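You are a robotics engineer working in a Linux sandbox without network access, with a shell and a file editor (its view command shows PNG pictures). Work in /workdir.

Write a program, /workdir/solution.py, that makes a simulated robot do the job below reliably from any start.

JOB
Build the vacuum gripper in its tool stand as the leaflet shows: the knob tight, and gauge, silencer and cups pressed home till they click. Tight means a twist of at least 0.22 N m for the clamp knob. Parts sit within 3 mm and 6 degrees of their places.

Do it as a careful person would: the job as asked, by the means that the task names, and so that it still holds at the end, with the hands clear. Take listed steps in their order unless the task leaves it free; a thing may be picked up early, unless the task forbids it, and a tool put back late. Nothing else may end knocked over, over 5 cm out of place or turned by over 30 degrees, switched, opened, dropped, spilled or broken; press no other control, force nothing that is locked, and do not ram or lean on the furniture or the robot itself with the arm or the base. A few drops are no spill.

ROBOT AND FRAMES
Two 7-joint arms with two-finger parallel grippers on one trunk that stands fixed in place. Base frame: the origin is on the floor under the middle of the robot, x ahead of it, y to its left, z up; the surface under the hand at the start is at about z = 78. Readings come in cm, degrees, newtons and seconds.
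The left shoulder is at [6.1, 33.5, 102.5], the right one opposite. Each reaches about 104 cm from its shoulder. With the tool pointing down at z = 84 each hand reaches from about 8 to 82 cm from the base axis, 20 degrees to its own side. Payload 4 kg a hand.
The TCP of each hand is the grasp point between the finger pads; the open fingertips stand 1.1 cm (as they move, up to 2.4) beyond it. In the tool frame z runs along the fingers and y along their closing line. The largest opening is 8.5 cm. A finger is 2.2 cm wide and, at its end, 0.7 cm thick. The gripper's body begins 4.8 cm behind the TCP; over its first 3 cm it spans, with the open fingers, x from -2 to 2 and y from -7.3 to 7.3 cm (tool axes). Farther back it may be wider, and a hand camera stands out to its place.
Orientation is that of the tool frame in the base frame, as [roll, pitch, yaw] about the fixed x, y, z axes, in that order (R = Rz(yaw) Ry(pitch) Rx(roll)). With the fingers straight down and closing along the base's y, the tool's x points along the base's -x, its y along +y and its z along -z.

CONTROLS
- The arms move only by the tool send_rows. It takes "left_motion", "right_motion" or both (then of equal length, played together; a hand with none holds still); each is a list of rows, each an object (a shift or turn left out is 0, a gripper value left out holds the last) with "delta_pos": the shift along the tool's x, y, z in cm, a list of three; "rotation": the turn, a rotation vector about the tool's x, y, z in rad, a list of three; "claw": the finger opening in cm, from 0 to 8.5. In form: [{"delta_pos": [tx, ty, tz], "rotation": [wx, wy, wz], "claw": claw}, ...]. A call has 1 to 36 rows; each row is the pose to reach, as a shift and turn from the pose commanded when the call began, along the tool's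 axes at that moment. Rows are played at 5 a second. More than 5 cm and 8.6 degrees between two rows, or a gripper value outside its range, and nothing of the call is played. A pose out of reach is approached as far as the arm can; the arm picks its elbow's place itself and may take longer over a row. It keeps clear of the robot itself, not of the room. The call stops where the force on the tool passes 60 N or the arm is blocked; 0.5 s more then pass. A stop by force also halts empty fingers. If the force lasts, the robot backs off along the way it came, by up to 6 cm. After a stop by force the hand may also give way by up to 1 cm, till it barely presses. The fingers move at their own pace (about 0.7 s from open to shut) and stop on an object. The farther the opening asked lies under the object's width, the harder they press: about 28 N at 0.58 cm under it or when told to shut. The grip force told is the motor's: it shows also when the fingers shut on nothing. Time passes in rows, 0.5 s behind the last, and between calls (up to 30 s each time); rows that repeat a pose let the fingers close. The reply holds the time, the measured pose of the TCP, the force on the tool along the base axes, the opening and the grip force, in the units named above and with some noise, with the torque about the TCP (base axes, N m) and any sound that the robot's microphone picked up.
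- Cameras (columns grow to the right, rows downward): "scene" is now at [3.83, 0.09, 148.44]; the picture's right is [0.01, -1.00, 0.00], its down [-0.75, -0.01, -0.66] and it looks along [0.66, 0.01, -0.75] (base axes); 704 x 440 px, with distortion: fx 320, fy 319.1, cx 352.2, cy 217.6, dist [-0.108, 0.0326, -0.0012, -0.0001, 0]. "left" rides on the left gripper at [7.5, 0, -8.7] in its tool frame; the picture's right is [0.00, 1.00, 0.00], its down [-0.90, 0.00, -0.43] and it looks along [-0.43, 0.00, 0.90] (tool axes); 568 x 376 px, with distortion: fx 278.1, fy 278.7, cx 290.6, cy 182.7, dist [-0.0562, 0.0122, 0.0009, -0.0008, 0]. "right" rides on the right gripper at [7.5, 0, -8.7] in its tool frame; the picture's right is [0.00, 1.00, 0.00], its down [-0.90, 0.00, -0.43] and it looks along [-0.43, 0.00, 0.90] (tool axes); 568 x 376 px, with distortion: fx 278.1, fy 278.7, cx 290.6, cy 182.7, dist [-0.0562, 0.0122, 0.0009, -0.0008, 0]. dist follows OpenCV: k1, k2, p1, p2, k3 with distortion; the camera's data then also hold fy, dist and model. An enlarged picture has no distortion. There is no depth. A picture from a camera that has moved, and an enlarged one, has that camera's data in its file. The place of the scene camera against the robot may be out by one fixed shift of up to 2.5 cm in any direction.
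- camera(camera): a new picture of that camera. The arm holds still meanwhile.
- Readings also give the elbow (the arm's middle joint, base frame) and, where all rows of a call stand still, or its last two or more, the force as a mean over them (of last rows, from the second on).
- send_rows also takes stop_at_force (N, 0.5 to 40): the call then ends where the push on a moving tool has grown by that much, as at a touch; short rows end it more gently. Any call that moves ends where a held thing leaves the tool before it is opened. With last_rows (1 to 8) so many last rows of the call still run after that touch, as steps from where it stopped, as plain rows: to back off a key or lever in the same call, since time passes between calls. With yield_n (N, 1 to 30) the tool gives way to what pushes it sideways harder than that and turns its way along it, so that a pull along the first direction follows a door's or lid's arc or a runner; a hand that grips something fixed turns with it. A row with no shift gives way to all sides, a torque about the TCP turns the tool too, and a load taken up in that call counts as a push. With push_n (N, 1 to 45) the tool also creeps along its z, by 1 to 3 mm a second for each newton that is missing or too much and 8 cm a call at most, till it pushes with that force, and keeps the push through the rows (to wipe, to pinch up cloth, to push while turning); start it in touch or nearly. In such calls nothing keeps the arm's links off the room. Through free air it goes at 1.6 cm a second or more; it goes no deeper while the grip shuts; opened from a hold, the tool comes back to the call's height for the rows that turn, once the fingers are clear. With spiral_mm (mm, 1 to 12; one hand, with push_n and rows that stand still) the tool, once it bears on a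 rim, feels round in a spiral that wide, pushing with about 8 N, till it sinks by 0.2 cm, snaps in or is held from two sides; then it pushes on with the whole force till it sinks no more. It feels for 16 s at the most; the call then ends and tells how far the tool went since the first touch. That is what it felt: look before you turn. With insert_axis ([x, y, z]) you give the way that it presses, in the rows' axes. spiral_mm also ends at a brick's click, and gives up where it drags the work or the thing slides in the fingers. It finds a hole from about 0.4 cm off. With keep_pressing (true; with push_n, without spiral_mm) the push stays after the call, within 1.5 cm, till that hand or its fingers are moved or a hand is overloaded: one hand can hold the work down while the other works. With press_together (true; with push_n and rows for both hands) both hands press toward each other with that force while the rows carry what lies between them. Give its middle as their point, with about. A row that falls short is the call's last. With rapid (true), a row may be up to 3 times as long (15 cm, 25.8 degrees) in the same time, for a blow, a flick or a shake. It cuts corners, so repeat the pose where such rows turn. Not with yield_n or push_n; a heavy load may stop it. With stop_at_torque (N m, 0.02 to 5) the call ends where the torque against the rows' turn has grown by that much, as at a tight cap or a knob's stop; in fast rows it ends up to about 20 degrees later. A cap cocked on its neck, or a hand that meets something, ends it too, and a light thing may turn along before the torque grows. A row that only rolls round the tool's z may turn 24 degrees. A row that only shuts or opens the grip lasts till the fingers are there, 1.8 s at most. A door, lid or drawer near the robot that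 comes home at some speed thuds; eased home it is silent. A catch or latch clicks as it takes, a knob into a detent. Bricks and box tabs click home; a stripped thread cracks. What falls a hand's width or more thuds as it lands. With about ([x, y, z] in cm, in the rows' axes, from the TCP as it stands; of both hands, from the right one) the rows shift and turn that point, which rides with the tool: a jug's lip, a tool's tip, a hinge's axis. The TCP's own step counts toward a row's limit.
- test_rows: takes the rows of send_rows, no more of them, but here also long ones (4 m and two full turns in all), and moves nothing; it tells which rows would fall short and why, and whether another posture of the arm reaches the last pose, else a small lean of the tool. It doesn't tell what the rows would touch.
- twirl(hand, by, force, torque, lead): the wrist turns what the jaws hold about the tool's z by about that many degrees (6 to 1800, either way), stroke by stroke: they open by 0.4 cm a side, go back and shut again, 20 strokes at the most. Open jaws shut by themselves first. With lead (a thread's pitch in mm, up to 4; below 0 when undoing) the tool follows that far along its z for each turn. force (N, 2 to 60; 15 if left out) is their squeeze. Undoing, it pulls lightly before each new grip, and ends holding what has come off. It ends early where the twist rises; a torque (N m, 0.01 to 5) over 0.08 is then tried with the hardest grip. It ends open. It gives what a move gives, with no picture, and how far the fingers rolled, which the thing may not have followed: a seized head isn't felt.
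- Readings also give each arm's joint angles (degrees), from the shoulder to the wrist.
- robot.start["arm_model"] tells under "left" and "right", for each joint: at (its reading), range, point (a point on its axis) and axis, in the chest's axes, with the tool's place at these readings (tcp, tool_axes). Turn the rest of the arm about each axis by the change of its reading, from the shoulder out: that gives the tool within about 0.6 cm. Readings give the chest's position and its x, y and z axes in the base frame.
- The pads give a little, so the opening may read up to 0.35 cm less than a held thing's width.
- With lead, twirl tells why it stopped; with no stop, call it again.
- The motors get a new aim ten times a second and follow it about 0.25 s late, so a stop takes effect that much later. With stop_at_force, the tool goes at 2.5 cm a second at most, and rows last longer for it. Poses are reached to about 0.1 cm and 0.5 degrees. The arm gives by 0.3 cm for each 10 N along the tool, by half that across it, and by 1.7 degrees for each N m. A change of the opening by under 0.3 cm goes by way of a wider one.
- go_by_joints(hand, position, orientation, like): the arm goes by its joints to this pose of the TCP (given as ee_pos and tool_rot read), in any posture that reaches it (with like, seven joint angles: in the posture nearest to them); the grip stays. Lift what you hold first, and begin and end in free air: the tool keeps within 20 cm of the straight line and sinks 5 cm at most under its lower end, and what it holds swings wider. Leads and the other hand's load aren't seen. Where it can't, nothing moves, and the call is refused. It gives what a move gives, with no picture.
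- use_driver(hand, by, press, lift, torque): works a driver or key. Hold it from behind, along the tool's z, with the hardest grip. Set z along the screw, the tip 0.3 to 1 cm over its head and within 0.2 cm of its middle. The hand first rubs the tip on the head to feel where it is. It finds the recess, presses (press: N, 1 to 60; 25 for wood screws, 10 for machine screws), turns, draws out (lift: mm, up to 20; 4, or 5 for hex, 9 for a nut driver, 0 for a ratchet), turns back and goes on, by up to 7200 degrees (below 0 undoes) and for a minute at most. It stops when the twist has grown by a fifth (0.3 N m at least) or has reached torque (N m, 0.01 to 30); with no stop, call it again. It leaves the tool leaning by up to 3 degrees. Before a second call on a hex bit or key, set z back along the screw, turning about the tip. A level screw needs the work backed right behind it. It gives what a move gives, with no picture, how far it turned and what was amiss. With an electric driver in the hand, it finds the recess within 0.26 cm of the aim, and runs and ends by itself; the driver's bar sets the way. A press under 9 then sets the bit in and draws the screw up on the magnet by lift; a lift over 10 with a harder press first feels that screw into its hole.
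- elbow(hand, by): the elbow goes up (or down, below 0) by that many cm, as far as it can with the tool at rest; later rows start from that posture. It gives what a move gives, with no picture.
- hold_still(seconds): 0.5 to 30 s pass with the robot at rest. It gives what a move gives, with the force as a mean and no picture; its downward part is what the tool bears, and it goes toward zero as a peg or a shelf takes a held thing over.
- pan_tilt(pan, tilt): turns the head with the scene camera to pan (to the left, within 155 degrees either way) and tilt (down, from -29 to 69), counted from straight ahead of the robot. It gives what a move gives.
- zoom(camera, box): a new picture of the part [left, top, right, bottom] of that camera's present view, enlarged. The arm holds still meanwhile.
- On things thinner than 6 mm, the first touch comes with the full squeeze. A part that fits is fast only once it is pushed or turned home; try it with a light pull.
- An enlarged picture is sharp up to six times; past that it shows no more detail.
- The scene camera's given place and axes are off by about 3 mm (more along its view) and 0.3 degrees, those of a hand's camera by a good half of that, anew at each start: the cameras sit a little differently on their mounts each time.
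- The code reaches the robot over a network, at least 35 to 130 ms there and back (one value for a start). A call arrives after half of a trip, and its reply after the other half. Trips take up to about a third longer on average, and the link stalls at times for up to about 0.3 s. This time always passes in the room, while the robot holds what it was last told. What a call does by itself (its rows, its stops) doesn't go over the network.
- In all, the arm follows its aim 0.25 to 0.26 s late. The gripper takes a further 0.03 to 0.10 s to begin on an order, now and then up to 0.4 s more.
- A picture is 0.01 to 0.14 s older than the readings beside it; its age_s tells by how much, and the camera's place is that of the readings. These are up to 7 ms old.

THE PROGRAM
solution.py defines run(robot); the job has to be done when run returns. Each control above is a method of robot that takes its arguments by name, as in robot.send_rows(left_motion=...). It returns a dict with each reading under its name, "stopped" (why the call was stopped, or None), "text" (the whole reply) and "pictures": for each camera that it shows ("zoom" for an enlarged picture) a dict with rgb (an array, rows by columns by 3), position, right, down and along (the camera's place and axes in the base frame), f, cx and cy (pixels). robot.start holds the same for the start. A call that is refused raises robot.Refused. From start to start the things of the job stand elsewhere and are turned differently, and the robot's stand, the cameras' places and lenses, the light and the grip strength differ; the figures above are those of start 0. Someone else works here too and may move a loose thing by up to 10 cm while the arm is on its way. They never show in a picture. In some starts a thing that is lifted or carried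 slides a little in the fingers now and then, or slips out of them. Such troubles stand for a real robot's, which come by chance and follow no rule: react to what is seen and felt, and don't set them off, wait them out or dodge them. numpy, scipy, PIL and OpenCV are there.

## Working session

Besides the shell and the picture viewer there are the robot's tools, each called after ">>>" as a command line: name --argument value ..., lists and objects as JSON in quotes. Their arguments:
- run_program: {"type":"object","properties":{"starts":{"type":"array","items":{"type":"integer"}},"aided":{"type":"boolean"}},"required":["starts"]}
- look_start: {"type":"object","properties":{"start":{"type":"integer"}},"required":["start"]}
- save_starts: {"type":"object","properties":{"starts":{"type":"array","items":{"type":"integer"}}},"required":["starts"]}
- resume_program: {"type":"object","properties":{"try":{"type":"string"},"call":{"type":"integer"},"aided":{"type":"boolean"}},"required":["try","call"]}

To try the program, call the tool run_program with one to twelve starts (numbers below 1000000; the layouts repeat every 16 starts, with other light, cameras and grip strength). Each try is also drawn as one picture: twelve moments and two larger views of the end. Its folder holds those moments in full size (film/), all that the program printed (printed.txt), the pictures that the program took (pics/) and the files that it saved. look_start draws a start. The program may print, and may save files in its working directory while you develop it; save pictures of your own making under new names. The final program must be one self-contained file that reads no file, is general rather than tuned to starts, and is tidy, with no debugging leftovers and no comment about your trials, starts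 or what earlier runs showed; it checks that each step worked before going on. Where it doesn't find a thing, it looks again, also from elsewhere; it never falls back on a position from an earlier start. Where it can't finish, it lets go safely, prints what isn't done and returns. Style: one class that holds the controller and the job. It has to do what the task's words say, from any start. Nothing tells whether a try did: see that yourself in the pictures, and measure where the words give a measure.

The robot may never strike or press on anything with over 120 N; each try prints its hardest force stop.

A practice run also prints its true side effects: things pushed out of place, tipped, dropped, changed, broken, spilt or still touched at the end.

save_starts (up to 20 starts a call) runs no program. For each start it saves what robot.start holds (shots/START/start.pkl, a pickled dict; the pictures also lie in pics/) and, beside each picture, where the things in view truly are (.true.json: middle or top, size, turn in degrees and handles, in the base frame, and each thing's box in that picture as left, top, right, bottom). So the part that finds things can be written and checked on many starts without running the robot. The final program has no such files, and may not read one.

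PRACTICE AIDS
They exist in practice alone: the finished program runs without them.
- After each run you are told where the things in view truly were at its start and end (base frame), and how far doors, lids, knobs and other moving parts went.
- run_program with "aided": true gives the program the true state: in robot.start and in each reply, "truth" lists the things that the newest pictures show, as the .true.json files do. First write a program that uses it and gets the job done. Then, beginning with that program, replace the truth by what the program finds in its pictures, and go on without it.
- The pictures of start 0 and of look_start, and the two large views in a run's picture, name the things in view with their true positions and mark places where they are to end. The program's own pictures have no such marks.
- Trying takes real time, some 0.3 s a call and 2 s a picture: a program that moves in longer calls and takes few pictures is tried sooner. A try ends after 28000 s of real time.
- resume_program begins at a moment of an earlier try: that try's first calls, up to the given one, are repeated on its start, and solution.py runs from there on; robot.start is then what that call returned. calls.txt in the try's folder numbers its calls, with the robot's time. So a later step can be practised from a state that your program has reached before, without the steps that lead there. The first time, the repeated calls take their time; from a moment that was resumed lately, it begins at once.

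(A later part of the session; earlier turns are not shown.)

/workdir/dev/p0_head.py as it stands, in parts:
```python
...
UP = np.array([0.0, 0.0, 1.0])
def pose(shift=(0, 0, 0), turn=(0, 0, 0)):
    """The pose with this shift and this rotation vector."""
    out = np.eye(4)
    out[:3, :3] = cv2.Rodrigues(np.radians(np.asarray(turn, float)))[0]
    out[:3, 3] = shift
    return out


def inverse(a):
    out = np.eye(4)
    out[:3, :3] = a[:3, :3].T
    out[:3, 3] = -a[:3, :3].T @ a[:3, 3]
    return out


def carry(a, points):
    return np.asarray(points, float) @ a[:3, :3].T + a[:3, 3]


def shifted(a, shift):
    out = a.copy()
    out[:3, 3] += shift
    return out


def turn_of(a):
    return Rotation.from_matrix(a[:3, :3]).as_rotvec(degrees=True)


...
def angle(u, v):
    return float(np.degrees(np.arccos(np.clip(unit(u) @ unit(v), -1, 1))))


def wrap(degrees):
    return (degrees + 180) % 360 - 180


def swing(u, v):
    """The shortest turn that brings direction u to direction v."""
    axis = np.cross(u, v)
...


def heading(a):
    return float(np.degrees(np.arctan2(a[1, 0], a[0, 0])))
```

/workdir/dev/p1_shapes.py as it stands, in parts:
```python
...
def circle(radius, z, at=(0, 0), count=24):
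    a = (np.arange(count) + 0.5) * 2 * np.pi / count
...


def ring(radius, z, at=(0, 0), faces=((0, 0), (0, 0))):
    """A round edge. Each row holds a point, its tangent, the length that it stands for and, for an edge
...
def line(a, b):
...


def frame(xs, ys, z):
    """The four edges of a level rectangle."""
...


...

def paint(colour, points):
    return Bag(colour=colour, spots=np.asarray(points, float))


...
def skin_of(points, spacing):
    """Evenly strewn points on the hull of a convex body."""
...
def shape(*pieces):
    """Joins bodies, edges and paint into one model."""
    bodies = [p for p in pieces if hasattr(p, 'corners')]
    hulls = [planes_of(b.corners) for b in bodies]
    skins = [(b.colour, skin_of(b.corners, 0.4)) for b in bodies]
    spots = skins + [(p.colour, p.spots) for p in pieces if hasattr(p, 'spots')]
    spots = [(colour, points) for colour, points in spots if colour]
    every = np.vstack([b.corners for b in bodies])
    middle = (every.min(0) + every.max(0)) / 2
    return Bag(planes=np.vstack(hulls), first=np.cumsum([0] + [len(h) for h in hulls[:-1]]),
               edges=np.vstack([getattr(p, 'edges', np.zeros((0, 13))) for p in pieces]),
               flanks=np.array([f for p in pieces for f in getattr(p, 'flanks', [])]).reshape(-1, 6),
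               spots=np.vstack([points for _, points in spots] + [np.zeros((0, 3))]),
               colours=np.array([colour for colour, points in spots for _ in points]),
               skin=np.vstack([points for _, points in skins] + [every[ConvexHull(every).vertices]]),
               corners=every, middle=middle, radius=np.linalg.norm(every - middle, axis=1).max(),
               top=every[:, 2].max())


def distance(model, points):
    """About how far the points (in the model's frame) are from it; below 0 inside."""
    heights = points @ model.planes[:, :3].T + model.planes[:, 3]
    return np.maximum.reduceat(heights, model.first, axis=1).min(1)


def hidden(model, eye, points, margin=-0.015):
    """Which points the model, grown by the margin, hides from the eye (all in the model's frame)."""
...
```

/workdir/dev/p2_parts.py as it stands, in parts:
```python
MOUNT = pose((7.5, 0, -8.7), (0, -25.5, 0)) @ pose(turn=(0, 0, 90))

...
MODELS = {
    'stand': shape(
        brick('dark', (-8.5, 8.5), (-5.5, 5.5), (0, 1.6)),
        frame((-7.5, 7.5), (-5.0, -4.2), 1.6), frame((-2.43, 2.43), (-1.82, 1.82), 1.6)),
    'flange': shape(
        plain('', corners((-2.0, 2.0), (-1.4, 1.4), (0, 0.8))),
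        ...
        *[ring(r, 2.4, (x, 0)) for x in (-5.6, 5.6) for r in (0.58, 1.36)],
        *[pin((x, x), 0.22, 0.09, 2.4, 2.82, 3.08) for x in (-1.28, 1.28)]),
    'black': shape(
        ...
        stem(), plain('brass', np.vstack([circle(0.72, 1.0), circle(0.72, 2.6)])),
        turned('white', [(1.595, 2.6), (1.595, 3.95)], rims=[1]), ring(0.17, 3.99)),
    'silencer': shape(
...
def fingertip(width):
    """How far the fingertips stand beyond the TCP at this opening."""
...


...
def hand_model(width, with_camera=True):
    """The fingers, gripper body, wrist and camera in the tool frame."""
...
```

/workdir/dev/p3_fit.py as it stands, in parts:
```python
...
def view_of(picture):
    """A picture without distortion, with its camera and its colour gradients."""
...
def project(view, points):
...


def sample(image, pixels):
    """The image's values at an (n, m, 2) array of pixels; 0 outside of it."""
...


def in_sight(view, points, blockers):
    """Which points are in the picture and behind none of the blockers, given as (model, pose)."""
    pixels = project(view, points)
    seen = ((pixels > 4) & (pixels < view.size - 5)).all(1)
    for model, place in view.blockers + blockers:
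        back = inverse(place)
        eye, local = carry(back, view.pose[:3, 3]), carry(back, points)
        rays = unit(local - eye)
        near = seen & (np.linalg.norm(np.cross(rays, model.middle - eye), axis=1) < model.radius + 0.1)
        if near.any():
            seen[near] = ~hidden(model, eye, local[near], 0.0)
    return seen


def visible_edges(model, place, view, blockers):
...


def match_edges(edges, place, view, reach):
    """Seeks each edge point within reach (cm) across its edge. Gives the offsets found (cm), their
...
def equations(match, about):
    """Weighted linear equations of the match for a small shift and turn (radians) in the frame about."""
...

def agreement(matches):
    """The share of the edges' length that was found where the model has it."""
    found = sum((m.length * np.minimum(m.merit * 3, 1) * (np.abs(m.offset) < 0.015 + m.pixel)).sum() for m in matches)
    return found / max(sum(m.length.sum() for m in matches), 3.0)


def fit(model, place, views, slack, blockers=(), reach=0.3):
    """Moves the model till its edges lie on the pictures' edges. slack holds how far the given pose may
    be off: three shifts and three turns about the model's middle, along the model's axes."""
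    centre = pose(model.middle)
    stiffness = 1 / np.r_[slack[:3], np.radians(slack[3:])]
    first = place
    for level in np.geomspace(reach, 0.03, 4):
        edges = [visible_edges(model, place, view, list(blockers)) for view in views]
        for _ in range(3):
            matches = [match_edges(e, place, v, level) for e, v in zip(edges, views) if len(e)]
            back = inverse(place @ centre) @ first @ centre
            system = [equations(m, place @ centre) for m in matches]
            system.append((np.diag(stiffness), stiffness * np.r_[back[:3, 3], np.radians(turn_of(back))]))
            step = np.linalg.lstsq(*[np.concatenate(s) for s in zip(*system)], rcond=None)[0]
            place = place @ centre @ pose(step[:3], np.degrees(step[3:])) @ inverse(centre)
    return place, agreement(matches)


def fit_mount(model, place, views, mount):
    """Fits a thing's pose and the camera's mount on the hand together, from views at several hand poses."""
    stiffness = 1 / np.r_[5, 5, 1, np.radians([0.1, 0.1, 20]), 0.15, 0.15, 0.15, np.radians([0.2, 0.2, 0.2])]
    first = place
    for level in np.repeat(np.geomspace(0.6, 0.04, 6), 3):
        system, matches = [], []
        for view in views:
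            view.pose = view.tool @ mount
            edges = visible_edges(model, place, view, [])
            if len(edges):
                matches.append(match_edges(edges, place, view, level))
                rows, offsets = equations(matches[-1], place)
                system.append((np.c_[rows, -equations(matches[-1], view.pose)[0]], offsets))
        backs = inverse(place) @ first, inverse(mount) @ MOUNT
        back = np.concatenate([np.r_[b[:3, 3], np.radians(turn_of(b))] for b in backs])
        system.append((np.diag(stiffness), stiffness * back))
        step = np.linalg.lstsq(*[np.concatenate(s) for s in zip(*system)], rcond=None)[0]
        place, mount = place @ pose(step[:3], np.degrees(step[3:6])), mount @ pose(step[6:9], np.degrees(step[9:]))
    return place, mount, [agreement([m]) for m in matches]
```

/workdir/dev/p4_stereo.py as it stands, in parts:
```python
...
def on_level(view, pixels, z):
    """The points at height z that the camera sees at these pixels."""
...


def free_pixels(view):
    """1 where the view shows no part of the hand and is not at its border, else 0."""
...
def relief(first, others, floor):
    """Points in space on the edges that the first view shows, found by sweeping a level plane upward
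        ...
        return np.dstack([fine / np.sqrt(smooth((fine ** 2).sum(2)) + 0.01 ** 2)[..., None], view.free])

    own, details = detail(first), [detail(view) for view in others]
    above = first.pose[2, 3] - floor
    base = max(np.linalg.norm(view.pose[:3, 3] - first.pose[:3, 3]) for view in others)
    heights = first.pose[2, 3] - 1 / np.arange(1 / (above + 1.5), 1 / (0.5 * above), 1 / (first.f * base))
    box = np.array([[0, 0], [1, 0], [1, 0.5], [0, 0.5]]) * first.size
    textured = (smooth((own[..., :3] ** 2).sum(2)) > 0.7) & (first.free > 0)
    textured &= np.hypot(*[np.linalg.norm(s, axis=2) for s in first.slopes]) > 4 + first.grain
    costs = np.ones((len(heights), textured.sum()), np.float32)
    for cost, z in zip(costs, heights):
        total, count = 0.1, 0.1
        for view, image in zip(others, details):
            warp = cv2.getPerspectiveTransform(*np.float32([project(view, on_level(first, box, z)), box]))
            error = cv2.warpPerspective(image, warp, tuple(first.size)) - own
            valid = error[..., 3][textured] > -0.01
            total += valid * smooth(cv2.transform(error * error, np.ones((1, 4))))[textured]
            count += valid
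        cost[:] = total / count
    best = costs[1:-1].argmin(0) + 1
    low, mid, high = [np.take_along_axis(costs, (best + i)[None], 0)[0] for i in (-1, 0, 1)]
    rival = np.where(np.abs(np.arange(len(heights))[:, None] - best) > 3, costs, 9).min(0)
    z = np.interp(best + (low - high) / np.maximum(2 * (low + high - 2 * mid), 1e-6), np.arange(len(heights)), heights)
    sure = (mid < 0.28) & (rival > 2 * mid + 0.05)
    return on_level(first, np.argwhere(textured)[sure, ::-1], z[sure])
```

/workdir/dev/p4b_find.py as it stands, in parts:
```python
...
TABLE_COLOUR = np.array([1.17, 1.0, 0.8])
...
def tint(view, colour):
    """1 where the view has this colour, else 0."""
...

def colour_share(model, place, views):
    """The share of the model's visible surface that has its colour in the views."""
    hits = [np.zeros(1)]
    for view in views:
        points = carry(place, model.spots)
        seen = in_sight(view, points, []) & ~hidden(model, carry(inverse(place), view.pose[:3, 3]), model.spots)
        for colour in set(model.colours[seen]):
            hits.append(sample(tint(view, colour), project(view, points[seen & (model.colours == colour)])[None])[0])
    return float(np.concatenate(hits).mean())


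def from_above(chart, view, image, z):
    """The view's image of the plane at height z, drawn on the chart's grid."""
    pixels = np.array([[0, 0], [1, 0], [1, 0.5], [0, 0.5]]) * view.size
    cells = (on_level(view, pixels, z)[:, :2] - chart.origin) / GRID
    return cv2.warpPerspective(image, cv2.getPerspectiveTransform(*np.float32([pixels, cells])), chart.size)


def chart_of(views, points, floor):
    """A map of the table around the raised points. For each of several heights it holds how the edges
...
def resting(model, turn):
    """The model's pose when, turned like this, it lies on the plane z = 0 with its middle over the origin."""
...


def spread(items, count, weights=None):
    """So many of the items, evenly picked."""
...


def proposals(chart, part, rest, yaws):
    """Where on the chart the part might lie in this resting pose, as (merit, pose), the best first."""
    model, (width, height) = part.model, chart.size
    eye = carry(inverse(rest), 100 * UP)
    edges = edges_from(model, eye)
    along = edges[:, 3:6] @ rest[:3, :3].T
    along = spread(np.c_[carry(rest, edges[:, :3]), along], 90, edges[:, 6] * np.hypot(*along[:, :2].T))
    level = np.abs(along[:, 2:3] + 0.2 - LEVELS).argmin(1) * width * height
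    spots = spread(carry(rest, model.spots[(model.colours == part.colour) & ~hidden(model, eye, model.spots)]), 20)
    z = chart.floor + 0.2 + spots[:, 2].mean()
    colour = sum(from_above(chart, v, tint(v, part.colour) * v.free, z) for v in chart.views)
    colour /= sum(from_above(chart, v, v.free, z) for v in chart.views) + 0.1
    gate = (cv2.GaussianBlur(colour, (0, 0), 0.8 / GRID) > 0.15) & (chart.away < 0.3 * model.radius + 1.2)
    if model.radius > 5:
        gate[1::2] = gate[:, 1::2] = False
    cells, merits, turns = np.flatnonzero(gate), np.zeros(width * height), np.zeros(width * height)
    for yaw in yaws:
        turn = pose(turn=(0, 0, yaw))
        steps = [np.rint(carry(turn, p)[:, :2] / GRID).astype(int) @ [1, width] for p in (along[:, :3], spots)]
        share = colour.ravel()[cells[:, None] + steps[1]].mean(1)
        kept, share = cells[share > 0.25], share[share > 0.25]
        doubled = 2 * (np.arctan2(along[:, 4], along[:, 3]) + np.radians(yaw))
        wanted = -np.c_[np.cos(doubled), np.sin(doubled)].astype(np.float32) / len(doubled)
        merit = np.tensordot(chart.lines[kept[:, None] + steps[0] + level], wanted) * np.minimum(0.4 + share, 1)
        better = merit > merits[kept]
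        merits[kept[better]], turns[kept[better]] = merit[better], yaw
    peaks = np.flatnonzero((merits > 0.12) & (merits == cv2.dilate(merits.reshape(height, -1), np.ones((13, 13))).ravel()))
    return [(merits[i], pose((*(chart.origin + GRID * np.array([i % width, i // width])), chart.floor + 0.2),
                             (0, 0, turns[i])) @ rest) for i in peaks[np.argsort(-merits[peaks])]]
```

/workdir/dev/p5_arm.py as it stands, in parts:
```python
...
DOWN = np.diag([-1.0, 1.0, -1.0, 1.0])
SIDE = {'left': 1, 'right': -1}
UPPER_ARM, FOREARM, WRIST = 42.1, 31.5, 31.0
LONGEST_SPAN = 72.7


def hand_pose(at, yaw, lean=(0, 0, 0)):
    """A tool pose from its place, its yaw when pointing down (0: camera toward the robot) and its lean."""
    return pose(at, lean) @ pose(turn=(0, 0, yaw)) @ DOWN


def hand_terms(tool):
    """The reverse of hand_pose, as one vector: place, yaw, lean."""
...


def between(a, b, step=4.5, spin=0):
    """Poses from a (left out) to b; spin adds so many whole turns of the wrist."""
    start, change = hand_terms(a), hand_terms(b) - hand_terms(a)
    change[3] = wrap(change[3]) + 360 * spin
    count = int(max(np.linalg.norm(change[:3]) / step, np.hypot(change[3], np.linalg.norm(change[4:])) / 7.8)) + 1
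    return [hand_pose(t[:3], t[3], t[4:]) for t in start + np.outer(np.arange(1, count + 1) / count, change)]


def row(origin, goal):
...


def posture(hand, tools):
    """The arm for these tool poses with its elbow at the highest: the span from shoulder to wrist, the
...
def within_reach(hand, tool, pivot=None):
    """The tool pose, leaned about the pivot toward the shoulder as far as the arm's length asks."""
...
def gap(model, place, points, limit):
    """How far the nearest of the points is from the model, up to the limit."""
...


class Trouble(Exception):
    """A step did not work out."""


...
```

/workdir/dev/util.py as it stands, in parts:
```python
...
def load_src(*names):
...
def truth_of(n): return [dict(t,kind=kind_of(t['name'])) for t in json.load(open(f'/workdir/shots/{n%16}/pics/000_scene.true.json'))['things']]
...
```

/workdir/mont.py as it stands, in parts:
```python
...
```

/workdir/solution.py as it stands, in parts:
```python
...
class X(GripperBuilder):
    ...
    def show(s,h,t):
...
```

```bash
cd /workdir/runs/015_start14; cut -c1-260 printed.txt | sed 's/stopped in row \([0-9]*\) ([a-z]* hand): the force on the tool changed.*/STOP\1/' | head -110
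```

```text
cal left [ 7.589 -0.031 -9.143] [ 0.03  0.13 -0.11] [59.027 10.889 77.924] 45.55 [0.91 0.98 0.93 0.88 0.89]
block [46.887 44.846 78.406] yaw -82.72 lean [ 0.01719 -0.     ] 0.996079157886852
orange [60.364 38.873 78.399] yaw 98.12 lean [-0.00573 -0.01146] 0.8824706523921276
SILENCER
silencer seen [55.815 -8.115 78.503] yaw 106.00 lean [-0.00573  0.     ] 0.82
[28] down: t=40.0 [55.77 -8.11 82.87] [-179.9   -0.1   -0.1] F [-0.7 -0.7  0.3] M [ 0.04 -0.01 -0.01] w 2.97 0.1  
[29] shut: t=41.0 [55.77 -8.11 82.87] [-179.9   -0.1   -0.1] F [ 0.4  1.  -0.9] M [-0.04  0.02  0.02] w 1.74 26.0  
[30] lift: t=42.5 [55.82 -8.06 85.95] [-179.9   -0.1   -0.1] F [ 0.7  0.3 -0.2] M [ 0.   -0.02  0.  ] w 1.74 25.9  
silencer in hand [-0.037  0.012 -4.367] yaw -73.90 lean [-0.09741 -0.10314] -> [-0.071 -0.008 -4.37 ] yaw -73.90 lean [-0.30942  0.15471] 0.8
["left joints allow a turn about the tool's z of: [230.0, -240.0]"]
   dz 0.63 [ 0.24 -0.07 -0.49] 1.74 ["left joints allow a turn about the tool's z of: [230.0, -240.0]"] ["left joints allow a turn about the tool's z of"]
   dz 0.55 [-0.03  0.18 -0.54] 1.74 ["left joints allow a turn about the tool's z of: [230.0, -240.0]"] ["left joints allow a turn about the tool's z of"]
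   dz 0.44 [-0.02  0.3  -0.18] 1.74 ["left joints allow a turn about the tool's z of: [230.0, -240.0]"] ["left joints allow a turn about the tool's z of"]
   dz 0.32 [-0.36  0.11 -0.53] 1.74 ["left joints allow a turn about the tool's z of: [230.0, -240.0]"] ["left joints allow a turn about the tool's z of"]
   dz 0.29 [-0.1  -0.22  1.55] 1.74 ["left joints allow a turn about the tool's z of: [230.0, -240.0]"] ["left joints allow a turn about the tool's z of"]
   dz 0.28 [-0.04  0.23  2.58] 1.74 ["left joints allow a turn about the tool's z of: [230.0, -240.0]"] ["left joints allow a turn about the tool's z of"]
   dz 0.17 [-0.74  0.03  3.07] 1.74 ["left joints allow a turn about the tool's z of: [230.0, -240.0]", 'heard: snap'] ["left joints allow a turn about the tool's z of", 'heard']
   dz 0.17 [-0.68 -0.08  4.97] 1.74 ["left joints allow a turn about the tool's z of: [230.0, -240.0]"] ["left joints allow a turn about the tool's z of"]
   dz 0.17 [-0.78  0.13  6.99] 1.74 ["left joints allow a turn about the tool's z of: [230.0, -240.0]"] ["left joints allow a turn about the tool's z of"]
   dz 0.17 [-2.01  1.19  9.37] 1.74 ["left joints allow a turn about the tool's z of: [230.0, -240.0]"] ["left joints allow a turn about the tool's z of"]
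   dz 0.17 [-2.03 -0.06 11.17] 1.74 ["left joints allow a turn about the tool's z of: [230.0, -240.0]"] ["left joints allow a turn about the tool's z of"]
   dz 0.17 [-1.31  0.16 13.01] 1.74 ["left joints allow a turn about the tool's z of: [230.0, -240.0]"] ["left joints allow a turn about the tool's z of"]
   dz 0.17 [-3.38 -0.18 15.29] 1.74 ["left joints allow a turn about the tool's z of: [230.0, -240.0]"] ["left joints allow a turn about the tool's z of"]
   dz 0.17 [-4.1  -0.13 17.17] 1.74 ["left joints allow a turn about the tool's z of: [230.0, -240.0]"] ["left joints allow a turn about the tool's z of"]
   pull 0.17 [1.36 0.31 2.59] ["left joints allow a turn about the tool's z of: [230.0, -240.0]"]
   pull 0.18 [0.72 0.01 0.61] ["left joints allow a turn about the tool's z of: [230.0, -240.0]"]
   pull 0.22 [-0.27 -0.1  -1.75] ["left joints allow a turn about the tool's z of: [230.0, -240.0]"]
   pull 0.36 [-0.28 -0.33 -2.79] ["left joints allow a turn about the tool's z of: [230.0, -240.0]"]
   pull 0.45 [ 0.22 -0.03 -2.41] ["left joints allow a turn about the tool's z of: [230.0, -240.0]"]
   pull 0.57 [-0.15  0.12 -2.46] ["left joints allow a turn about the tool's z of: [230.0, -240.0]"]
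[59] released: t=78.3 [47.48 39.16 91.36] [-180.    -0.1   -0.1] F [ 0.3 -0.3  0.2] M [ 0.02 -0.03 -0.01] w 2.78 0.0  
silencer placed [-0.03   0.095  0.112] yaw -0.00 lean [0.07449 0.3438 ] 0.84
GAUGE
gauge seen [ 53.163 -18.603  78.309] yaw 2.00 lean [-0.01146  0.     ] 0.99
[65] down: t=86.7 [ 53.33 -18.6   83.18] [-179.7    0.1    0.3] F [-0.1 -1.  -0.2] M [0.   0.01 0.02] w 4.4 0.1  
[66] shut: t=87.7 [ 53.33 -18.6   83.17] [-179.7    0.1    0.3] F [-0.7 -0.2 -0.4] M [0.   0.   0.01] w 3.19 26.0  
[67] lift: t=89.3 [ 53.24 -18.55  86.29] [-179.8    0.    -0.2] F [-0.6  0.6  0.2] M [0.01 0.03 0.01] w 3.19 25.8  
gauge in hand [ 0.158  0.027 -4.861] yaw -178.30 lean [ 0.10887 -0.30369] -> [ 0.153  0.008 -4.789] yaw -178.30 lean [ 0.0573  -0.13179] 0.82
["left joints allow a turn about the tool's z of: [210.0, -260.0]"]
   dz 0.57 [-0.18  0.18 -0.36] 3.19 ["left joints allow a turn about the tool's z of: [210.0, -260.0]"] ["left joints allow a turn about the tool's z of"]
   dz 0.58 [-0.34 -0.08 -0.28] 3.19 ["left joints allow a turn about the tool's z of: [210.0, -260.0]"] ["left joints allow a turn about the tool's z of"]
   dz 0.36 [ 0.16  0.23 -0.36] 3.19 ["left joints allow a turn about the tool's z of: [210.0, -260.0]"] ["left joints allow a turn about the tool's z of"]
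   dz 0.24 [-0.05 -0.2  -0.29] 3.19 ["left joints allow a turn about the tool's z of: [210.0, -260.0]"] ["left joints allow a turn about the tool's z of"]
   dz 0.11 [ 0.07 -0.25 -0.06] 3.19 ["left joints allow a turn about the tool's z of: [210.0, -260.0]"] ["left joints allow a turn about the tool's z of"]
   dz 0.12 [-0.02 -0.42 -0.28] 3.19 ["left joints allow a turn about the tool's z of: [210.0, -260.0]"] ["left joints allow a turn about the tool's z of"]
   dz 0.08 [-0.29 -0.51  2.03] 3.19 ["left joints allow a turn about the tool's z of: [210.0, -260.0]"] ["left joints allow a turn about the tool's z of"]
   dz -0.03 [-0.34 -0.71  2.96] 3.19 ["left joints allow a turn about the tool's z of: [210.0, -260.0]", 'heard: snap'] ["left joints allow a turn about the tool's z of", 'heard']
   dz -0.03 [-0.78 -0.69  4.44] 3.19 ["left joints allow a turn about the tool's z of: [210.0, -260.0]"] ["left joints allow a turn about the tool's z of"]
   dz -0.03 [-1.06 -0.75  6.58] 3.19 ["left joints allow a turn about the tool's z of: [210.0, -260.0]"] ["left joints allow a turn about the tool's z of"]
   dz -0.03 [-1.84 -0.78  8.83] 3.19 ["left joints allow a turn about the tool's z of: [210.0, -260.0]"] ["left joints allow a turn about the tool's z of"]
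   dz -0.03 [-2.15 -0.87 10.74] 3.19 ["left joints allow a turn about the tool's z of: [210.0, -260.0]"] ["left joints allow a turn about the tool's z of"]
   dz -0.03 [-2.63 -0.95 12.72] 3.19 ["left joints allow a turn about the tool's z of: [210.0, -260.0]"] ["left joints allow a turn about the tool's z of"]
   dz -0.04 [-3.56 -1.15 14.84] 3.19 ["left joints allow a turn about the tool's z of: [210.0, -260.0]"] ["left joints allow a turn about the tool's z of"]
   dz -0.04 [-3.96 -1.23 16.52] 3.19 ["left joints allow a turn about the tool's z of: [210.0, -260.0]"] ["left joints allow a turn about the tool's z of"]
   dz -0.04 [-3.52 -1.53 16.77] 3.19 ["left joints allow a turn about the tool's z of: [210.0, -260.0]"] ["left joints allow a turn about the tool's z of"]
   dz -0.05 [-4.88 -1.38 20.51] 3.19 ["left joints allow a turn about the tool's z of: [210.0, -260.0]"] ["left joints allow a turn about the tool's z of"]
   pull -0.04 [1.38 0.13 2.29] ["left joints allow a turn about the tool's z of: [210.0, -260.0]"]
   pull -0.03 [1.1  0.41 0.44] ["left joints allow a turn about the tool's z of: [210.0, -260.0]"]
   pull 0.06 [ 0.29 -0.1  -2.55] ["left joints allow a turn about the tool's z of: [210.0, -260.0]"]
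   pull 0.08 [ 0.32  0.11 -2.69] ["left joints allow a turn about the tool's z of: [210.0, -260.0]"]
   pull 0.18 [-0.17  0.36 -2.57] ["left joints allow a turn about the tool's z of: [210.0, -260.0]"]
   pull 0.3 [ 0.06  0.1  -2.5 ] ["left joints allow a turn about the tool's z of: [210.0, -260.0]"]
[99] released: t=129.4 [46.34 50.27 91.59] [-179.7    0.1    0.3] F [-0.6  0.2 -0.1] M [-0.01  0.    0.01] w 4.22 0.1  
gauge placed [ 0.005 -0.003  0.052] yaw -0.00 lean [-0.60165 -0.00573] 0.99
SLEEVE
sleeve seen [42.532 -8.965 78.047] yaw 167.00 lean [0. 0.] 0.99
[105] down: t=137.8 [42.52 -8.96 80.92] [-180.     0.    -0.1] F [ 0.  -0.3  1.1] M [-0.03 -0.02  0.01] w 2.98 0.0  
[106] shut: t=138.8 [42.52 -8.98 80.95] [-180.     0.    -0.1] F [0.5 0.6 1. ] M [-0.01  0.01  0.01] w 1.81 26.2  
[107] lift: t=140.1 [42.53 -8.87 83.93] [-180.     0.    -0.1] F [ 0.1  0.4 -0.4] M [0.   0.01 0.02] w 1.81 25.0  
sleeve in hand [-0.012 -0.015 -2.903] yaw -12.90 lean [-0. -0.] -> [-0.027  0.003 -2.922] yaw -12.90 lean [ 0.02865 -0.04011] 0.92
  err [ 0.04 -0.04  3.05]
[112] insert: t=150.1 [59.32 45.99 82.74] [-180.     0.    -0.1] F [ 0.1 -0.1 -0.2] M [0.02 0.06 0.01] w 1.81 25.8 STOP13
  err [-0.   -0.01  0.02]
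[115] released: t=153.8 [59.33 46.01 89.73] [-180.     0.    -0.1] F [0.5 0.3 0.2] M [-0.02  0.04  0.02] w 2.79 0.1  
sleeve placed [ 0.045  0.04  -0.042] yaw -0.00 lean [-0.84804 -0.22347] 0.94
CUP
cup seen [41.76   6.497 78.001] yaw -163.00 lean [0.01146 0.     ] 0.91
[121] down: t=161.3 [41.82  6.52 81.03] [-180.     0.    -0.1] F [0.  0.4 0.1] M [0.02 0.01 0.  ] w 4.48 0.1  
[122] shut: t=162.7 [41.82  6.52 81.06] [-180.     0.    -0.1] F [-0.4 -0.5  1.3] M [ 0.    0.02 -0.01] w 3.11 25.9  
[123] lift: t=164.3 [41.88  6.49 84.27] [-180.     0.    -0.1] F [-0.2  0.2  0. ] M [-0.01 -0.01 -0.01] w 3.11 25.9  
cup in hand [ 0.06   0.023 -3.059] yaw 17.10 lean [-0.01146 -0.     ] -> [ 0.018 -0.022 -3.027] yaw 17.10 lean [0.0573  0.42402] 0.93
["left joints allow a turn about the tool's z of: [200.0, -230.0]"]
   dz 0.75 [-0.08 -0.3   0.02] 3.11 ["left joints allow a turn about the tool's z of: [200.0, -230.0]"] ["left joints allow a turn about the tool's z of"]
   dz 0.58 [-0.1  -0.67  0.3 ] 3.11 ["left joints allow a turn about the tool's z of: [200.0, -230.0]"] ["left joints allow a turn about the tool's z of"]
   dz 0.52 [ 0.13 -0.13  0.36] 3.11 ["left joints allow a turn about the tool's z of: [200.0, -230.0]"] ["left joints allow a turn about the tool's z of"]
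   dz 0.41 [ 0.07 -0.08 -0.03] 3.11 ["left joints allow a turn about the tool's z of: [200.0, -230.0]"] ["left joints allow a turn about the tool's z of"]
   dz 0.29 [-0.01 -0.14  0.06] 3.11 ["left joints allow a turn about the tool's z of: [200.0, -230.0]"] ["left joints allow a turn about the tool's z of"]
   dz 0.17 [ 0.45 -0.03 -0.25] 3.11 ["left joints allow a turn about the tool's z of: [200.0, -230.0]"] ["left joints allow a turn about the tool's z of"]
   dz 0.12 [ 0.27 -0.01  0.99] 3.11 ["left joints allow a turn about the tool's z of: [200.0, -230.0]"] ["left joints allow a turn about the tool's z of"]
   dz 0.12 [-0.21  0.43  2.04] 3.11 ["left joints allow a turn about the tool's z of: [200.0, -230.0]"] ["left joints allow a turn about the tool's z of"]
   dz 0.01 [0.36 0.04 2.93] 3.11 ["left joints allow a turn about the tool's z of: [200.0, -230.0]", 'heard: snap'] ["left joints allow a turn about the tool's z of", 'heard']
   dz 0.01 [-0.36  0.07  4.38] 3.11 ["left joints allow a turn about the tool's z of: [200.0, -230.0]"] ["left joints allow a turn about the tool's z of"]
   dz 0.01 [-0.94  0.07  6.46] 3.11 ["left joints allow a turn about the tool's z of: [200.0, -230.0]"] ["left joints allow a turn about the tool's z of"]
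   dz 0.01 [-1.19 -1.23  7.49] 3.11 ["left joints allow a turn about the tool's z of: [200.0, -230.0]"] ["left joints allow a turn about the tool's z of"]
   dz 0.01 [-0.39  0.45  8.57] 3.11 ["left joints allow a turn about the tool's z of: [200.0, -230.0]"] ["left joints allow a turn about the tool's z of"]
   dz 0.01 [-2.66 -0.2  10.88] 3.11 ["left joints allow a turn about the tool's z of: [200.0, -230.0]"] ["left joints allow a turn about the tool's z of"]
   dz 0.01 [-1.84  0.15 11.91] 3.11 ["left joints allow a turn about the tool's z of: [200.0, -230.0]"] ["left joints allow a turn about the tool's z of"]
   dz 0.02 [-1.82 -0.23 14.12] 3.11 ["left joints allow a turn about the tool's z of: [200.0, -230.0]"] ["left joints allow a turn about the tool's z of"]
   dz 0.01 [-2.63 -0.4  15.47] 3.14 ["left joints allow a turn about the tool's z of: [200.0, -230.0]"] ["left joints allow a turn about the tool's z of"]
   dz 0.01 [-1.34  0.39 16.2 ] 3.14 ["left joints allow a turn about the tool's z of: [200.0, -230.0]"] ["left joints allow a turn about the tool's z of"]
   dz 0.01 [-1.4   0.22 17.83] 3.14 ["left joints allow a turn about the tool's z of: [200.0, -230.0]"] ["left joints allow a turn about the tool's z of"]
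   pull 0.02 [1.57 0.91 6.51] ["left joints allow a turn about the tool's z of: [200.0, -230.0]"]
   pull 0.02 [0.95 0.19 3.85] ["left joints allow a turn about the tool's z of: [200.0, -230.0]"]
   pull 0.02 [0.9  0.14 2.59] ["left joints allow a turn about the tool's z of: [200.0, -230.0]"]
   pull 0.03 [0.61 0.23 1.04] ["left joints allow a turn about the tool's z of: [200.0, -230.0]"]
   pull 0.08 [ 0.18  0.   -0.74] ["left joints allow a turn about the tool's z of: [200.0, -230.0]"]
   pull 0.14 [ 0.02 -0.05 -0.89] ["left joints allow a turn about the tool's z of: [200.0, -230.0]"]
[157] released: t=205.7 [59.36 46.09 91.73] [179.9  -0.1  -0.2] F [ 0.7  0.1 -0.2] M [ 0.    0.   -0.03] w 4.32 0.1  
cup placed [ 0.054 -0.09   0.032] yaw -0.00 lean [-0.23493 -0.00573] 0.97
```

```bash
cd /workdir
grep -o "^\[[0-9]*\].\{12\}\|'heard.*" runs/014_start14/printed.txt | grep -B1 heard; cd dev; python3 - <<'E'
from util import *
g=load_src('p0_head','p1_shapes','p2_parts'); globals().update(g)
np.set_printoptions(suppress=True,precision=2)
for n in range(0,16,2):
    s=pickle.load(open(f'/workdir/shots/{n}/start.pkl','rb')); o=[]
    for h in ('left','right'):
        p=s['pictures'][h]; T=pose(s[h+'_ee_pos'],Rotation.from_euler('xyz',s[h+'_tool_rot'],degrees=True).as_rotvec(degrees=True))
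        C=np.eye(4); C[:3,:3]=np.c_[p['right'],p['down'],p['along']]; C[:3,3]=p['position']; M=inverse(T)@C
        o+=[M[:3,3],turn_of(inverse(MOUNT)@M),round(p['f'])]
    print(n,*o)
E
```

```text
[146] insert: t=4
'heard': 'snap'}
0 [ 7.63 -0.12 -8.82] [-0.01  0.01  0.04] 278 [ 7.38  0.01 -8.63] [0.01 0.02 0.  ] 278
2 [ 7.44 -0.11 -8.8 ] [ 0.   -0.03  0.03] 278 [ 7.5   0.09 -8.61] [-0.02 -0.    0.01] 278
4 [ 7.54  0.12 -8.8 ] [-0.02 -0.03 -0.03] 278 [ 7.57 -0.06 -8.63] [-0.05 -0.02 -0.02] 278
6 [ 7.39 -0.11 -8.83] [ 0.05 -0.04 -0.01] 278 [ 7.51  0.09 -8.65] [ 0.08 -0.09  0.02] 278
8 [ 7.4  -0.09 -8.81] [ 0.   -0.   -0.12] 278 [ 7.49  0.09 -8.61] [ 0.08 -0.04 -0.09] 278
10 [ 7.61  0.05 -8.8 ] [0.01 0.01 0.04] 278 [ 7.48 -0.1  -8.64] [ 0.03 -0.    0.06] 278
12 [ 7.66  0.04 -8.8 ] [-0.02 -0.02  0.04] 278 [ 7.51 -0.07 -8.66] [-0.04 -0.01  0.04] 278
14 [ 7.57 -0.12 -8.79] [ 0.02 -0.03  0.02] 278 [ 7.44  0.01 -8.67] [ 0.04 -0.03  0.02] 278
```

```bash
cd /workdir; ls runs/015_start14 runs/015_start14/pics | head -24; du -sh runs; df -h . | tail -1; cd dev; python3 - <<'E'
from util import *
np.set_printoptions(suppress=True,precision=1)
for n in range(16):
    T=truth_of(n); s=[t for t in T if t['kind']=='stand'][0]
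    print(n,s['centre'][:2],s['yaw'],'|',' '.join(f"{t['kind'][:3]}{t['centre'][0]:.0f},{t['centre'][1]:.0f}" for t in T if t['kind'] in('flange','block','black','orange','knob','gauge','silencer')))
E
```

```text
runs/015_start14:
calls.txt
film
film.png
pics
printed.txt
solution.py
state.pkl

runs/015_start14/pics:
000_left.json
000_left.png
000_right.json
000_right.png
000_scene.json
000_scene.png
006_zoom.json
006_zoom.png
010_zoom.json
010_zoom.png
013_zoom.json
013_zoom.png
017_zoom.json
017_zoom.png
509M	runs
/dev/vda        252G  2.0G   80G   3% /
0 [67.0, -2.2] -86.0 | fla78,8 blo59,31 bla56,10 ora67,26 kno79,-9 gau68,-42 sil53,-27
1 [56.6, -2.3] -94.0 | fla69,9 blo48,23 bla44,11 ora60,24 kno41,-13 gau63,-32 sil67,-6
2 [66.3, 8.0] -90.0 | fla55,7 blo59,41 bla81,28 ora67,26 kno56,-2 gau53,-18 sil81,-1
3 [64.4, -2.7] -99.0 | fla84,26 blo54,33 bla68,26 ora62,26 kno51,8 gau71,-22 sil65,-19
4 [66.5, -3.0] 9.0 | fla83,17 blo59,26 bla52,-4 ora69,14 kno58,-14 gau65,-40 sil57,-37
5 [61.3, -2.5] -91.0 | fla49,-5 blo57,29 bla75,9 ora67,25 kno77,-22 gau52,-29 sil46,-25
6 [62.9, 2.7] -89.0 | fla51,3 blo51,36 bla78,33 ora71,15 kno72,6 gau58,-23 sil51,-4
7 [64.7, -1.7] -103.0 | fla77,14 blo52,30 bla66,26 ora58,24 kno54,-11 gau68,-34 sil76,-2
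8 [58.9, 1.6] 25.0 | fla55,17 blo55,30 bla68,26 ora62,26 kno74,4 gau67,-22 sil57,-29
9 [69.7, 9.8] 88.0 | fla80,31 blo58,45 bla73,40 ora67,40 kno82,-5 gau76,-25 sil69,-5
10 [69.0, 6.4] 98.0 | fla48,15 blo59,36 bla73,32 ora67,32 kno58,0 gau68,-24 sil63,-17
11 [56.3, 6.8] 74.0 | fla70,14 blo50,41 bla75,32 ora58,36 kno76,-2 gau68,-26 sil61,-17
12 [68.0, 10.3] 87.0 | fla53,11 blo59,41 bla83,36 ora67,36 kno55,-2 gau73,-24 sil70,-15
13 [61.8, 6.0] -92.0 | fla74,13 blo54,36 bla66,32 ora62,32 kno49,-0 gau47,-36 sil47,-7
14 [59.0, 10.9] 46.0 | fla47,29 blo47,45 bla72,19 ora60,39 kno50,-4 gau53,-19 sil56,-8
15 [62.1, -0.4] -92.0 | fla55,17 blo54,31 bla46,4 ora77,28 kno72,5 gau71,-34 sil63,-13
```

```bash
cd /workdir/dev; mkdir -p old; cp p*.py old/; python3 - <<'E'
import re
# ---------------- p0
s=open('p0_head.py').read()
s=s.replace('''def heading(a):
    return float(np.degrees(np.arctan2(a[1, 0], a[0, 0])))
''','''def heading(a):
    return float(np.degrees(np.arctan2(a[1, 0], a[0, 0])))


def spin(degrees):
    return pose(turn=(0, 0, degrees))


def tilt_of(a):
    return angle(a[:3, 2], UP)


def upright(a, z):
    """The pose stood straight at height z."""
    return pose((*a[:2, 3], z), (0, 0, heading(swing(a[:3, 2], UP) @ a)))


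def ramp(x):
    return np.maximum(x, 0)
''')
s=s.replace('''    out = np.eye(4)
    out[:3, :3] = a[:3, :3].T
    out[:3, 3] = -a[:3, :3].T @ a[:3, 3]
    return out
''','''    return np.linalg.inv(a)
''').replace("    out[:3, 3] += shift\n","    out[..., :3, 3] += shift\n")
open('p0_head.py','w').write(s)
# ---------------- p1
s=open('p1_shapes.py').read()
s=s.replace('''def paint(colour, points):
    return Bag(colour=colour, spots=np.asarray(points, float))
''','''def mark(colour, points):
    """Paint that tells which way round a part is."""
    return Bag(colour=colour, spots=points)
''')
a=s.index('    skins = [(b.colour'); b=s.index('def distance')
s=s[:a]+'''    coats = [(b.colour, skin_of(b.corners, 0.4)) for b in bodies]
    every = np.vstack([b.corners for b in bodies])
    middle = (every.min(0) + every.max(0)) / 2
    return Bag(planes=np.vstack(hulls), first=np.cumsum([0] + [len(h) for h in hulls[:-1]]),
               edges=np.vstack([getattr(p, 'edges', np.zeros((0, 13))) for p in pieces]),
               flanks=np.array([f for p in pieces for f in getattr(p, 'flanks', [])]).reshape(-1, 6),
               coats=[(colour, points) for colour, points in coats if colour],
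               marks=[(p.colour, p.spots) for p in pieces if hasattr(p, 'spots')],
               skin=np.vstack([points for _, points in coats] + [every[ConvexHull(every).vertices]]),
               corners=every, middle=middle, radius=np.linalg.norm(every - middle, axis=1).max())


'''+s[b:]
s=s.replace("Joins bodies, edges and paint","Joins bodies, edges and marks")
open('p1_shapes.py','w').write(s)
# ---------------- p2
s=open('p2_parts.py').read()
s=s.replace("frame((-2.43, 2.43), (-1.82, 1.82), 1.6)),","frame((-2.43, 2.43), (-1.82, 1.82), 1.6),\n        mark('white', line((-7, -4.6, 1.6), (7, -4.6, 1.6))[:, :3])),")
s=s.replace("(x, x), 0.22, 0.09, 2.4, 2.82, 3.08) for x in (-1.28, 1.28)]),","(x, x), 0.22, 0.09, 2.4, 2.82, 3.08) for x in (-1.28, 1.28)],\n        mark('white', circle(0.97, 2.4, (-5.6, 0))), mark('brass', circle(0.97, 2.4, (5.6, 0)))),")
s=s.replace("ring(0.17, 3.99)),","ring(0.17, 3.99),\n        mark('red', line((0.2, -0.2, 3.97), (0.7, -0.7, 3.97))[:, :3])),")
s=s.replace("MOUNT = pose(","# --------------------------------------------------------------------------------------- parts\n\nMOUNT = pose(",1)
s=s.replace("@ pose(turn=(0, 0, 90))","@ spin(90)")
open('p2_parts.py','w').write(s)
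# ---------------- p3
s=open('p3_fit.py').read()
s=s.replace('''def agreement(matches):
    """The share of the edges' length that was found where the model has it."""
    found = sum((m.length * np.minimum(m.merit * 3, 1) * (np.abs(m.offset) < 0.015 + m.pixel)).sum() for m in matches)
    return found / max(sum(m.length.sum() for m in matches), 3.0)
''','''def agreement(model, place, views, blockers=(), within=0.015):
    """The share of the visible edges' length that the pictures show where the model has it."""
    edges = [visible_edges(model, place, view, blockers) for view in views]
    matches = [match_edges(e, place, view, 2 * within) for e, view in zip(edges, views) if len(e)]
    found = sum(m.length @ (np.minimum(m.merit * 3, 1) * (np.abs(m.offset) < within + m.pixel)) for m in matches)
    return found / max(sum(m.length.sum() for m in matches), 3.0)
''')
s=s.replace("view.blockers + blockers:","[*view.blockers, *blockers]:")
s=s.replace('''def fit(model, place, views, slack, blockers=(), reach=0.3):
    """Moves the model till its edges lie on the pictures' edges. slack holds how far the given pose may
    be off: three shifts and three turns about the model's middle, along the model's axes."""
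    centre = pose(model.middle)
''','''def fit(model, place, views, slack, blockers=(), reach=0.3, axes=None):
    """Moves the model till its edges lie on the pictures' edges; gives its pose and the agreement. slack
    holds how far the given pose may be off: three shifts and three turns about the model's middle, along
    the model's own axes unless others are given."""
    centre = pose(model.middle, (0, 0, 0) if axes is None else turn_of(inverse(place) @ axes))
''').replace("list(blockers))","blockers)").replace("    return place, agreement(matches)\n","    return place, agreement(model, place, views, blockers)\n")
s=s.replace('''def fit_mount(model, place, views, mount):
    """Fits a thing's pose and the camera's mount on the hand together, from views at several hand poses."""
    stiffness = 1 / np.r_[5, 5, 1, np.radians([0.1, 0.1, 20]), 0.15, 0.15, 0.15, np.radians([0.2, 0.2, 0.2])]
    first = place
''','''def fit_mount(model, place, views, rise):
    """Fits a level thing's pose, whose height may be off by rise, and the camera's mount on the hand
    together, from views at several hand poses."""
    stiffness = 1 / np.r_[5, 5, rise, np.radians([0.01, 0.01, 20]), 0.15, 0.15, 0.3, np.radians([0.2, 0.2, 0.2])]
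    first, mount = place, MOUNT
''').replace("        system, matches = [], []\n","        system = []\n").replace('''                matches.append(match_edges(edges, place, view, level))
                rows, offsets = equations(matches[-1], place)
                system.append((np.c_[rows, -equations(matches[-1], view.pose)[0]], offsets))
''','''                match = match_edges(edges, place, view, level)
                rows, offsets = equations(match, place)
                system.append((np.c_[rows, -equations(match, view.pose)[0]], offsets))
''').replace("return place, mount, [agreement([m]) for m in matches]","return place, mount")
open('p3_fit.py','w').write(s)
# ---------------- p4
s=open('p4_stereo.py').read()
s=s.replace('''    textured &= np.hypot(*[np.linalg.norm(s, axis=2) for s in first.slopes]) > 4 + first.grain
''','''    textured &= cv2.Canny(*[np.int16(16 * s) for s in first.slopes], 16 * (2 + first.grain), 16 * (3 + first.grain)) > 0
''')
s=s.replace('''        total, count = 0.1, 0.1
''','''        total, count = 0.1, 0.1
''')
s=s.replace("        cost[:] = total / count\n","        cost[:] = np.where(count > 2, total / count, 1 if z > floor + 7 else total / count + 0.05)\n")
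s=s.replace('''    return on_level(first, np.argwhere(textured)[sure, ::-1], z[sure])
''','''    points = on_level(first, np.argwhere(textured)[sure, ::-1], z[sure])
    return points[cKDTree(points).query_ball_point(points, 0.6, return_length=True) > 3]
''')
open('p4_stereo.py','w').write(s)
s=open('p4b_find.py').read()
a=s.index('def colour_share'); b=s.index('def from_above')
s=s[:a]+'''def colour_share(model, place, views, coats, blockers=()):
    """The share of the visible spots of these coats of the model that have their colour in the views."""
    hits = [np.zeros(1)]
    for view in views:
        for colour, spots in coats:
            points = carry(place, spots[~hidden(model, carry(inverse(place), view.pose[:3, 3]), spots)])
            points = points[in_sight(view, points, blockers)]
            if len(points):
                hits.append(sample(tint(view, colour), project(view, points)[None])[0])
    return float(np.concatenate(hits).mean())


'''+s[b:]
s=s.replace('''    spots = spread(carry(rest, model.spots[(model.colours == part.colour) & ~hidden(model, eye, model.spots)]), 20)
''','''    spots = np.vstack([points for colour, points in model.coats if colour == part.colour])
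    spots = spread(carry(rest, spots[~hidden(model, eye, spots)]), 20)
''').replace("    if model.radius > 5:\n","    if len(yaws) > 1:\n").replace("turn = pose(turn=(0, 0, yaw))","turn = spin(yaw)")
s=s.replace("merits > 0.12","merits > 0.25")
s+='''def sightings(chart, part, least):
    """Where the chart's views show this kind of part with at least this score."""
    found = []
    for turn in part.rests:
        level = turn[0] % 180 == 0 and turn[1] % 180 == 0
        if part.model.radius > 5:
            yaws = range(0, 360 if part.kind == 'stand' else 180, 4)
        else:
            yaws = [0] if level else range(0, 360, 12)
        slack = (0.5, 0.5, 0.3, 1, 1, 3) if level else (0.5, 0.5, 0.5, 8, 8, 8)
        for merit, place in proposals(chart, part, resting(part.model, turn), yaws)[:len(part.seats) + 2]:
            place, match = fit(part.model, place, chart.views, slack)
            score = merit + match - ramp(0.5 - colour_share(part.model, place, chart.views, part.model.coats))
            if score > least:
                found.append(Bag(part=part, model=part.model, pose=place, score=score, seat=None, fast=False, moves=0))
    return found


def locate(part, place, views, blockers):
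    """Measures a part's pose in close views, from a rough one; gives the pose and the agreement."""
    def facing(turned_place):
        return (agreement(model, turned_place, views, blockers, 0.06)
                + colour_share(model, turned_place, views, model.marks, blockers))

    model, level = part.model, (1, 1, 0.5, 0.01, 0.01, 8)
    fits = [fit(model, place, views, (1, 1, 0.5, 8, 8, 8), blockers, 0.4)]
    if tilt_of(place) < 20:
        fits.append(fit(model, upright(place, place[2, 3]), views, level, blockers, 0.5))
        fits.append(fit(model, fits[1][0], views, (1, 1, 0.5, 8, 8, 8), blockers, 0.25))
    place, match = max(fits, key=lambda f: f[1] + 0.05 * (tilt_of(f[0]) < 0.3))
    if part.facings:
        place = max((place @ spin(a) for a in part.facings), key=facing)
        place, match = fit(model, place, views, (0.2, 0.2, 0.2, 0.05, 0.05, 3), blockers, 0.15)
    return place, match


'''
open('p4b_find.py','w').write(s)
E
cat > p2b_table.py <<'E'
ANY_TURN = tuple(range(0, 360, 15))


def hold(at, width, depth, spins=ANY_TURN, cost=0, final=True):
    """A way to grip a part: the point between the pads, the width there, how far the fingertips go past
    the point, and the directions of the closing line. With a hold that is not final it is only moved."""
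    return Bag(at=at, width=width, depth=depth, spins=spins, cost=cost, final=final)


def bar_holds(places):
    flat = [hold((x, 0, 0.9), 2.2, 0.7, (0, 180), 0.8 * abs(x)) for x in places]
    return flat + [hold((x, 0, 3.0), 0.84, 1.0, (90, 270), 8, final=False) for x in (-7.2, 7.2)]


def part_of(kind, name, colour, holds=(), seats=(), entry=0.0, turns=ANY_TURN, facings=(), tips=(), clicks=False):
    """seats: host and pose on it; entry: how far above its seat the part first meets the host; turns: the
    turns at which it fits; facings: the turns to tell apart; tips: how it can lie other than upright."""
    return Bag(kind=kind, name=name, colour=colour, model=MODELS[kind], holds=holds, seats=seats, entry=entry,
               turns=turns, facings=facings, rests=((0, 0, 0), *tips), clicks=clicks)


def on_nipples(z):
    return [(arm, pose((x, 0, z))) for arm in ('black', 'orange') for x in (-7.2, 7.2)]


STAND = part_of('stand', 'tool stand', 'dark', facings=(0, 180))
LEAFLET = (
    part_of('flange', 'tool flange', 'steel', [hold((0, 0, 3.8), 0.8, 1.0)], [('stand', pose((0, 0, 0.8)))],
            0.8, (0, 180), range(0, 180, 4), [(0, 115, 0)]),
    part_of('block', 'ejector block', 'blue', [hold((x, 0, 1.5), 3.4, 1.0, (0, 180), 1.5 * abs(x)) for x in (0, -3, 3)],
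            [('flange', pose((0, 0, 1.4)))], 5.4, (0,), (0, 180)),
    part_of('black', 'black cross arm', 'dark', bar_holds((-1.3, 1.3, -2.8, 2.8, -4.3, 4.3)),
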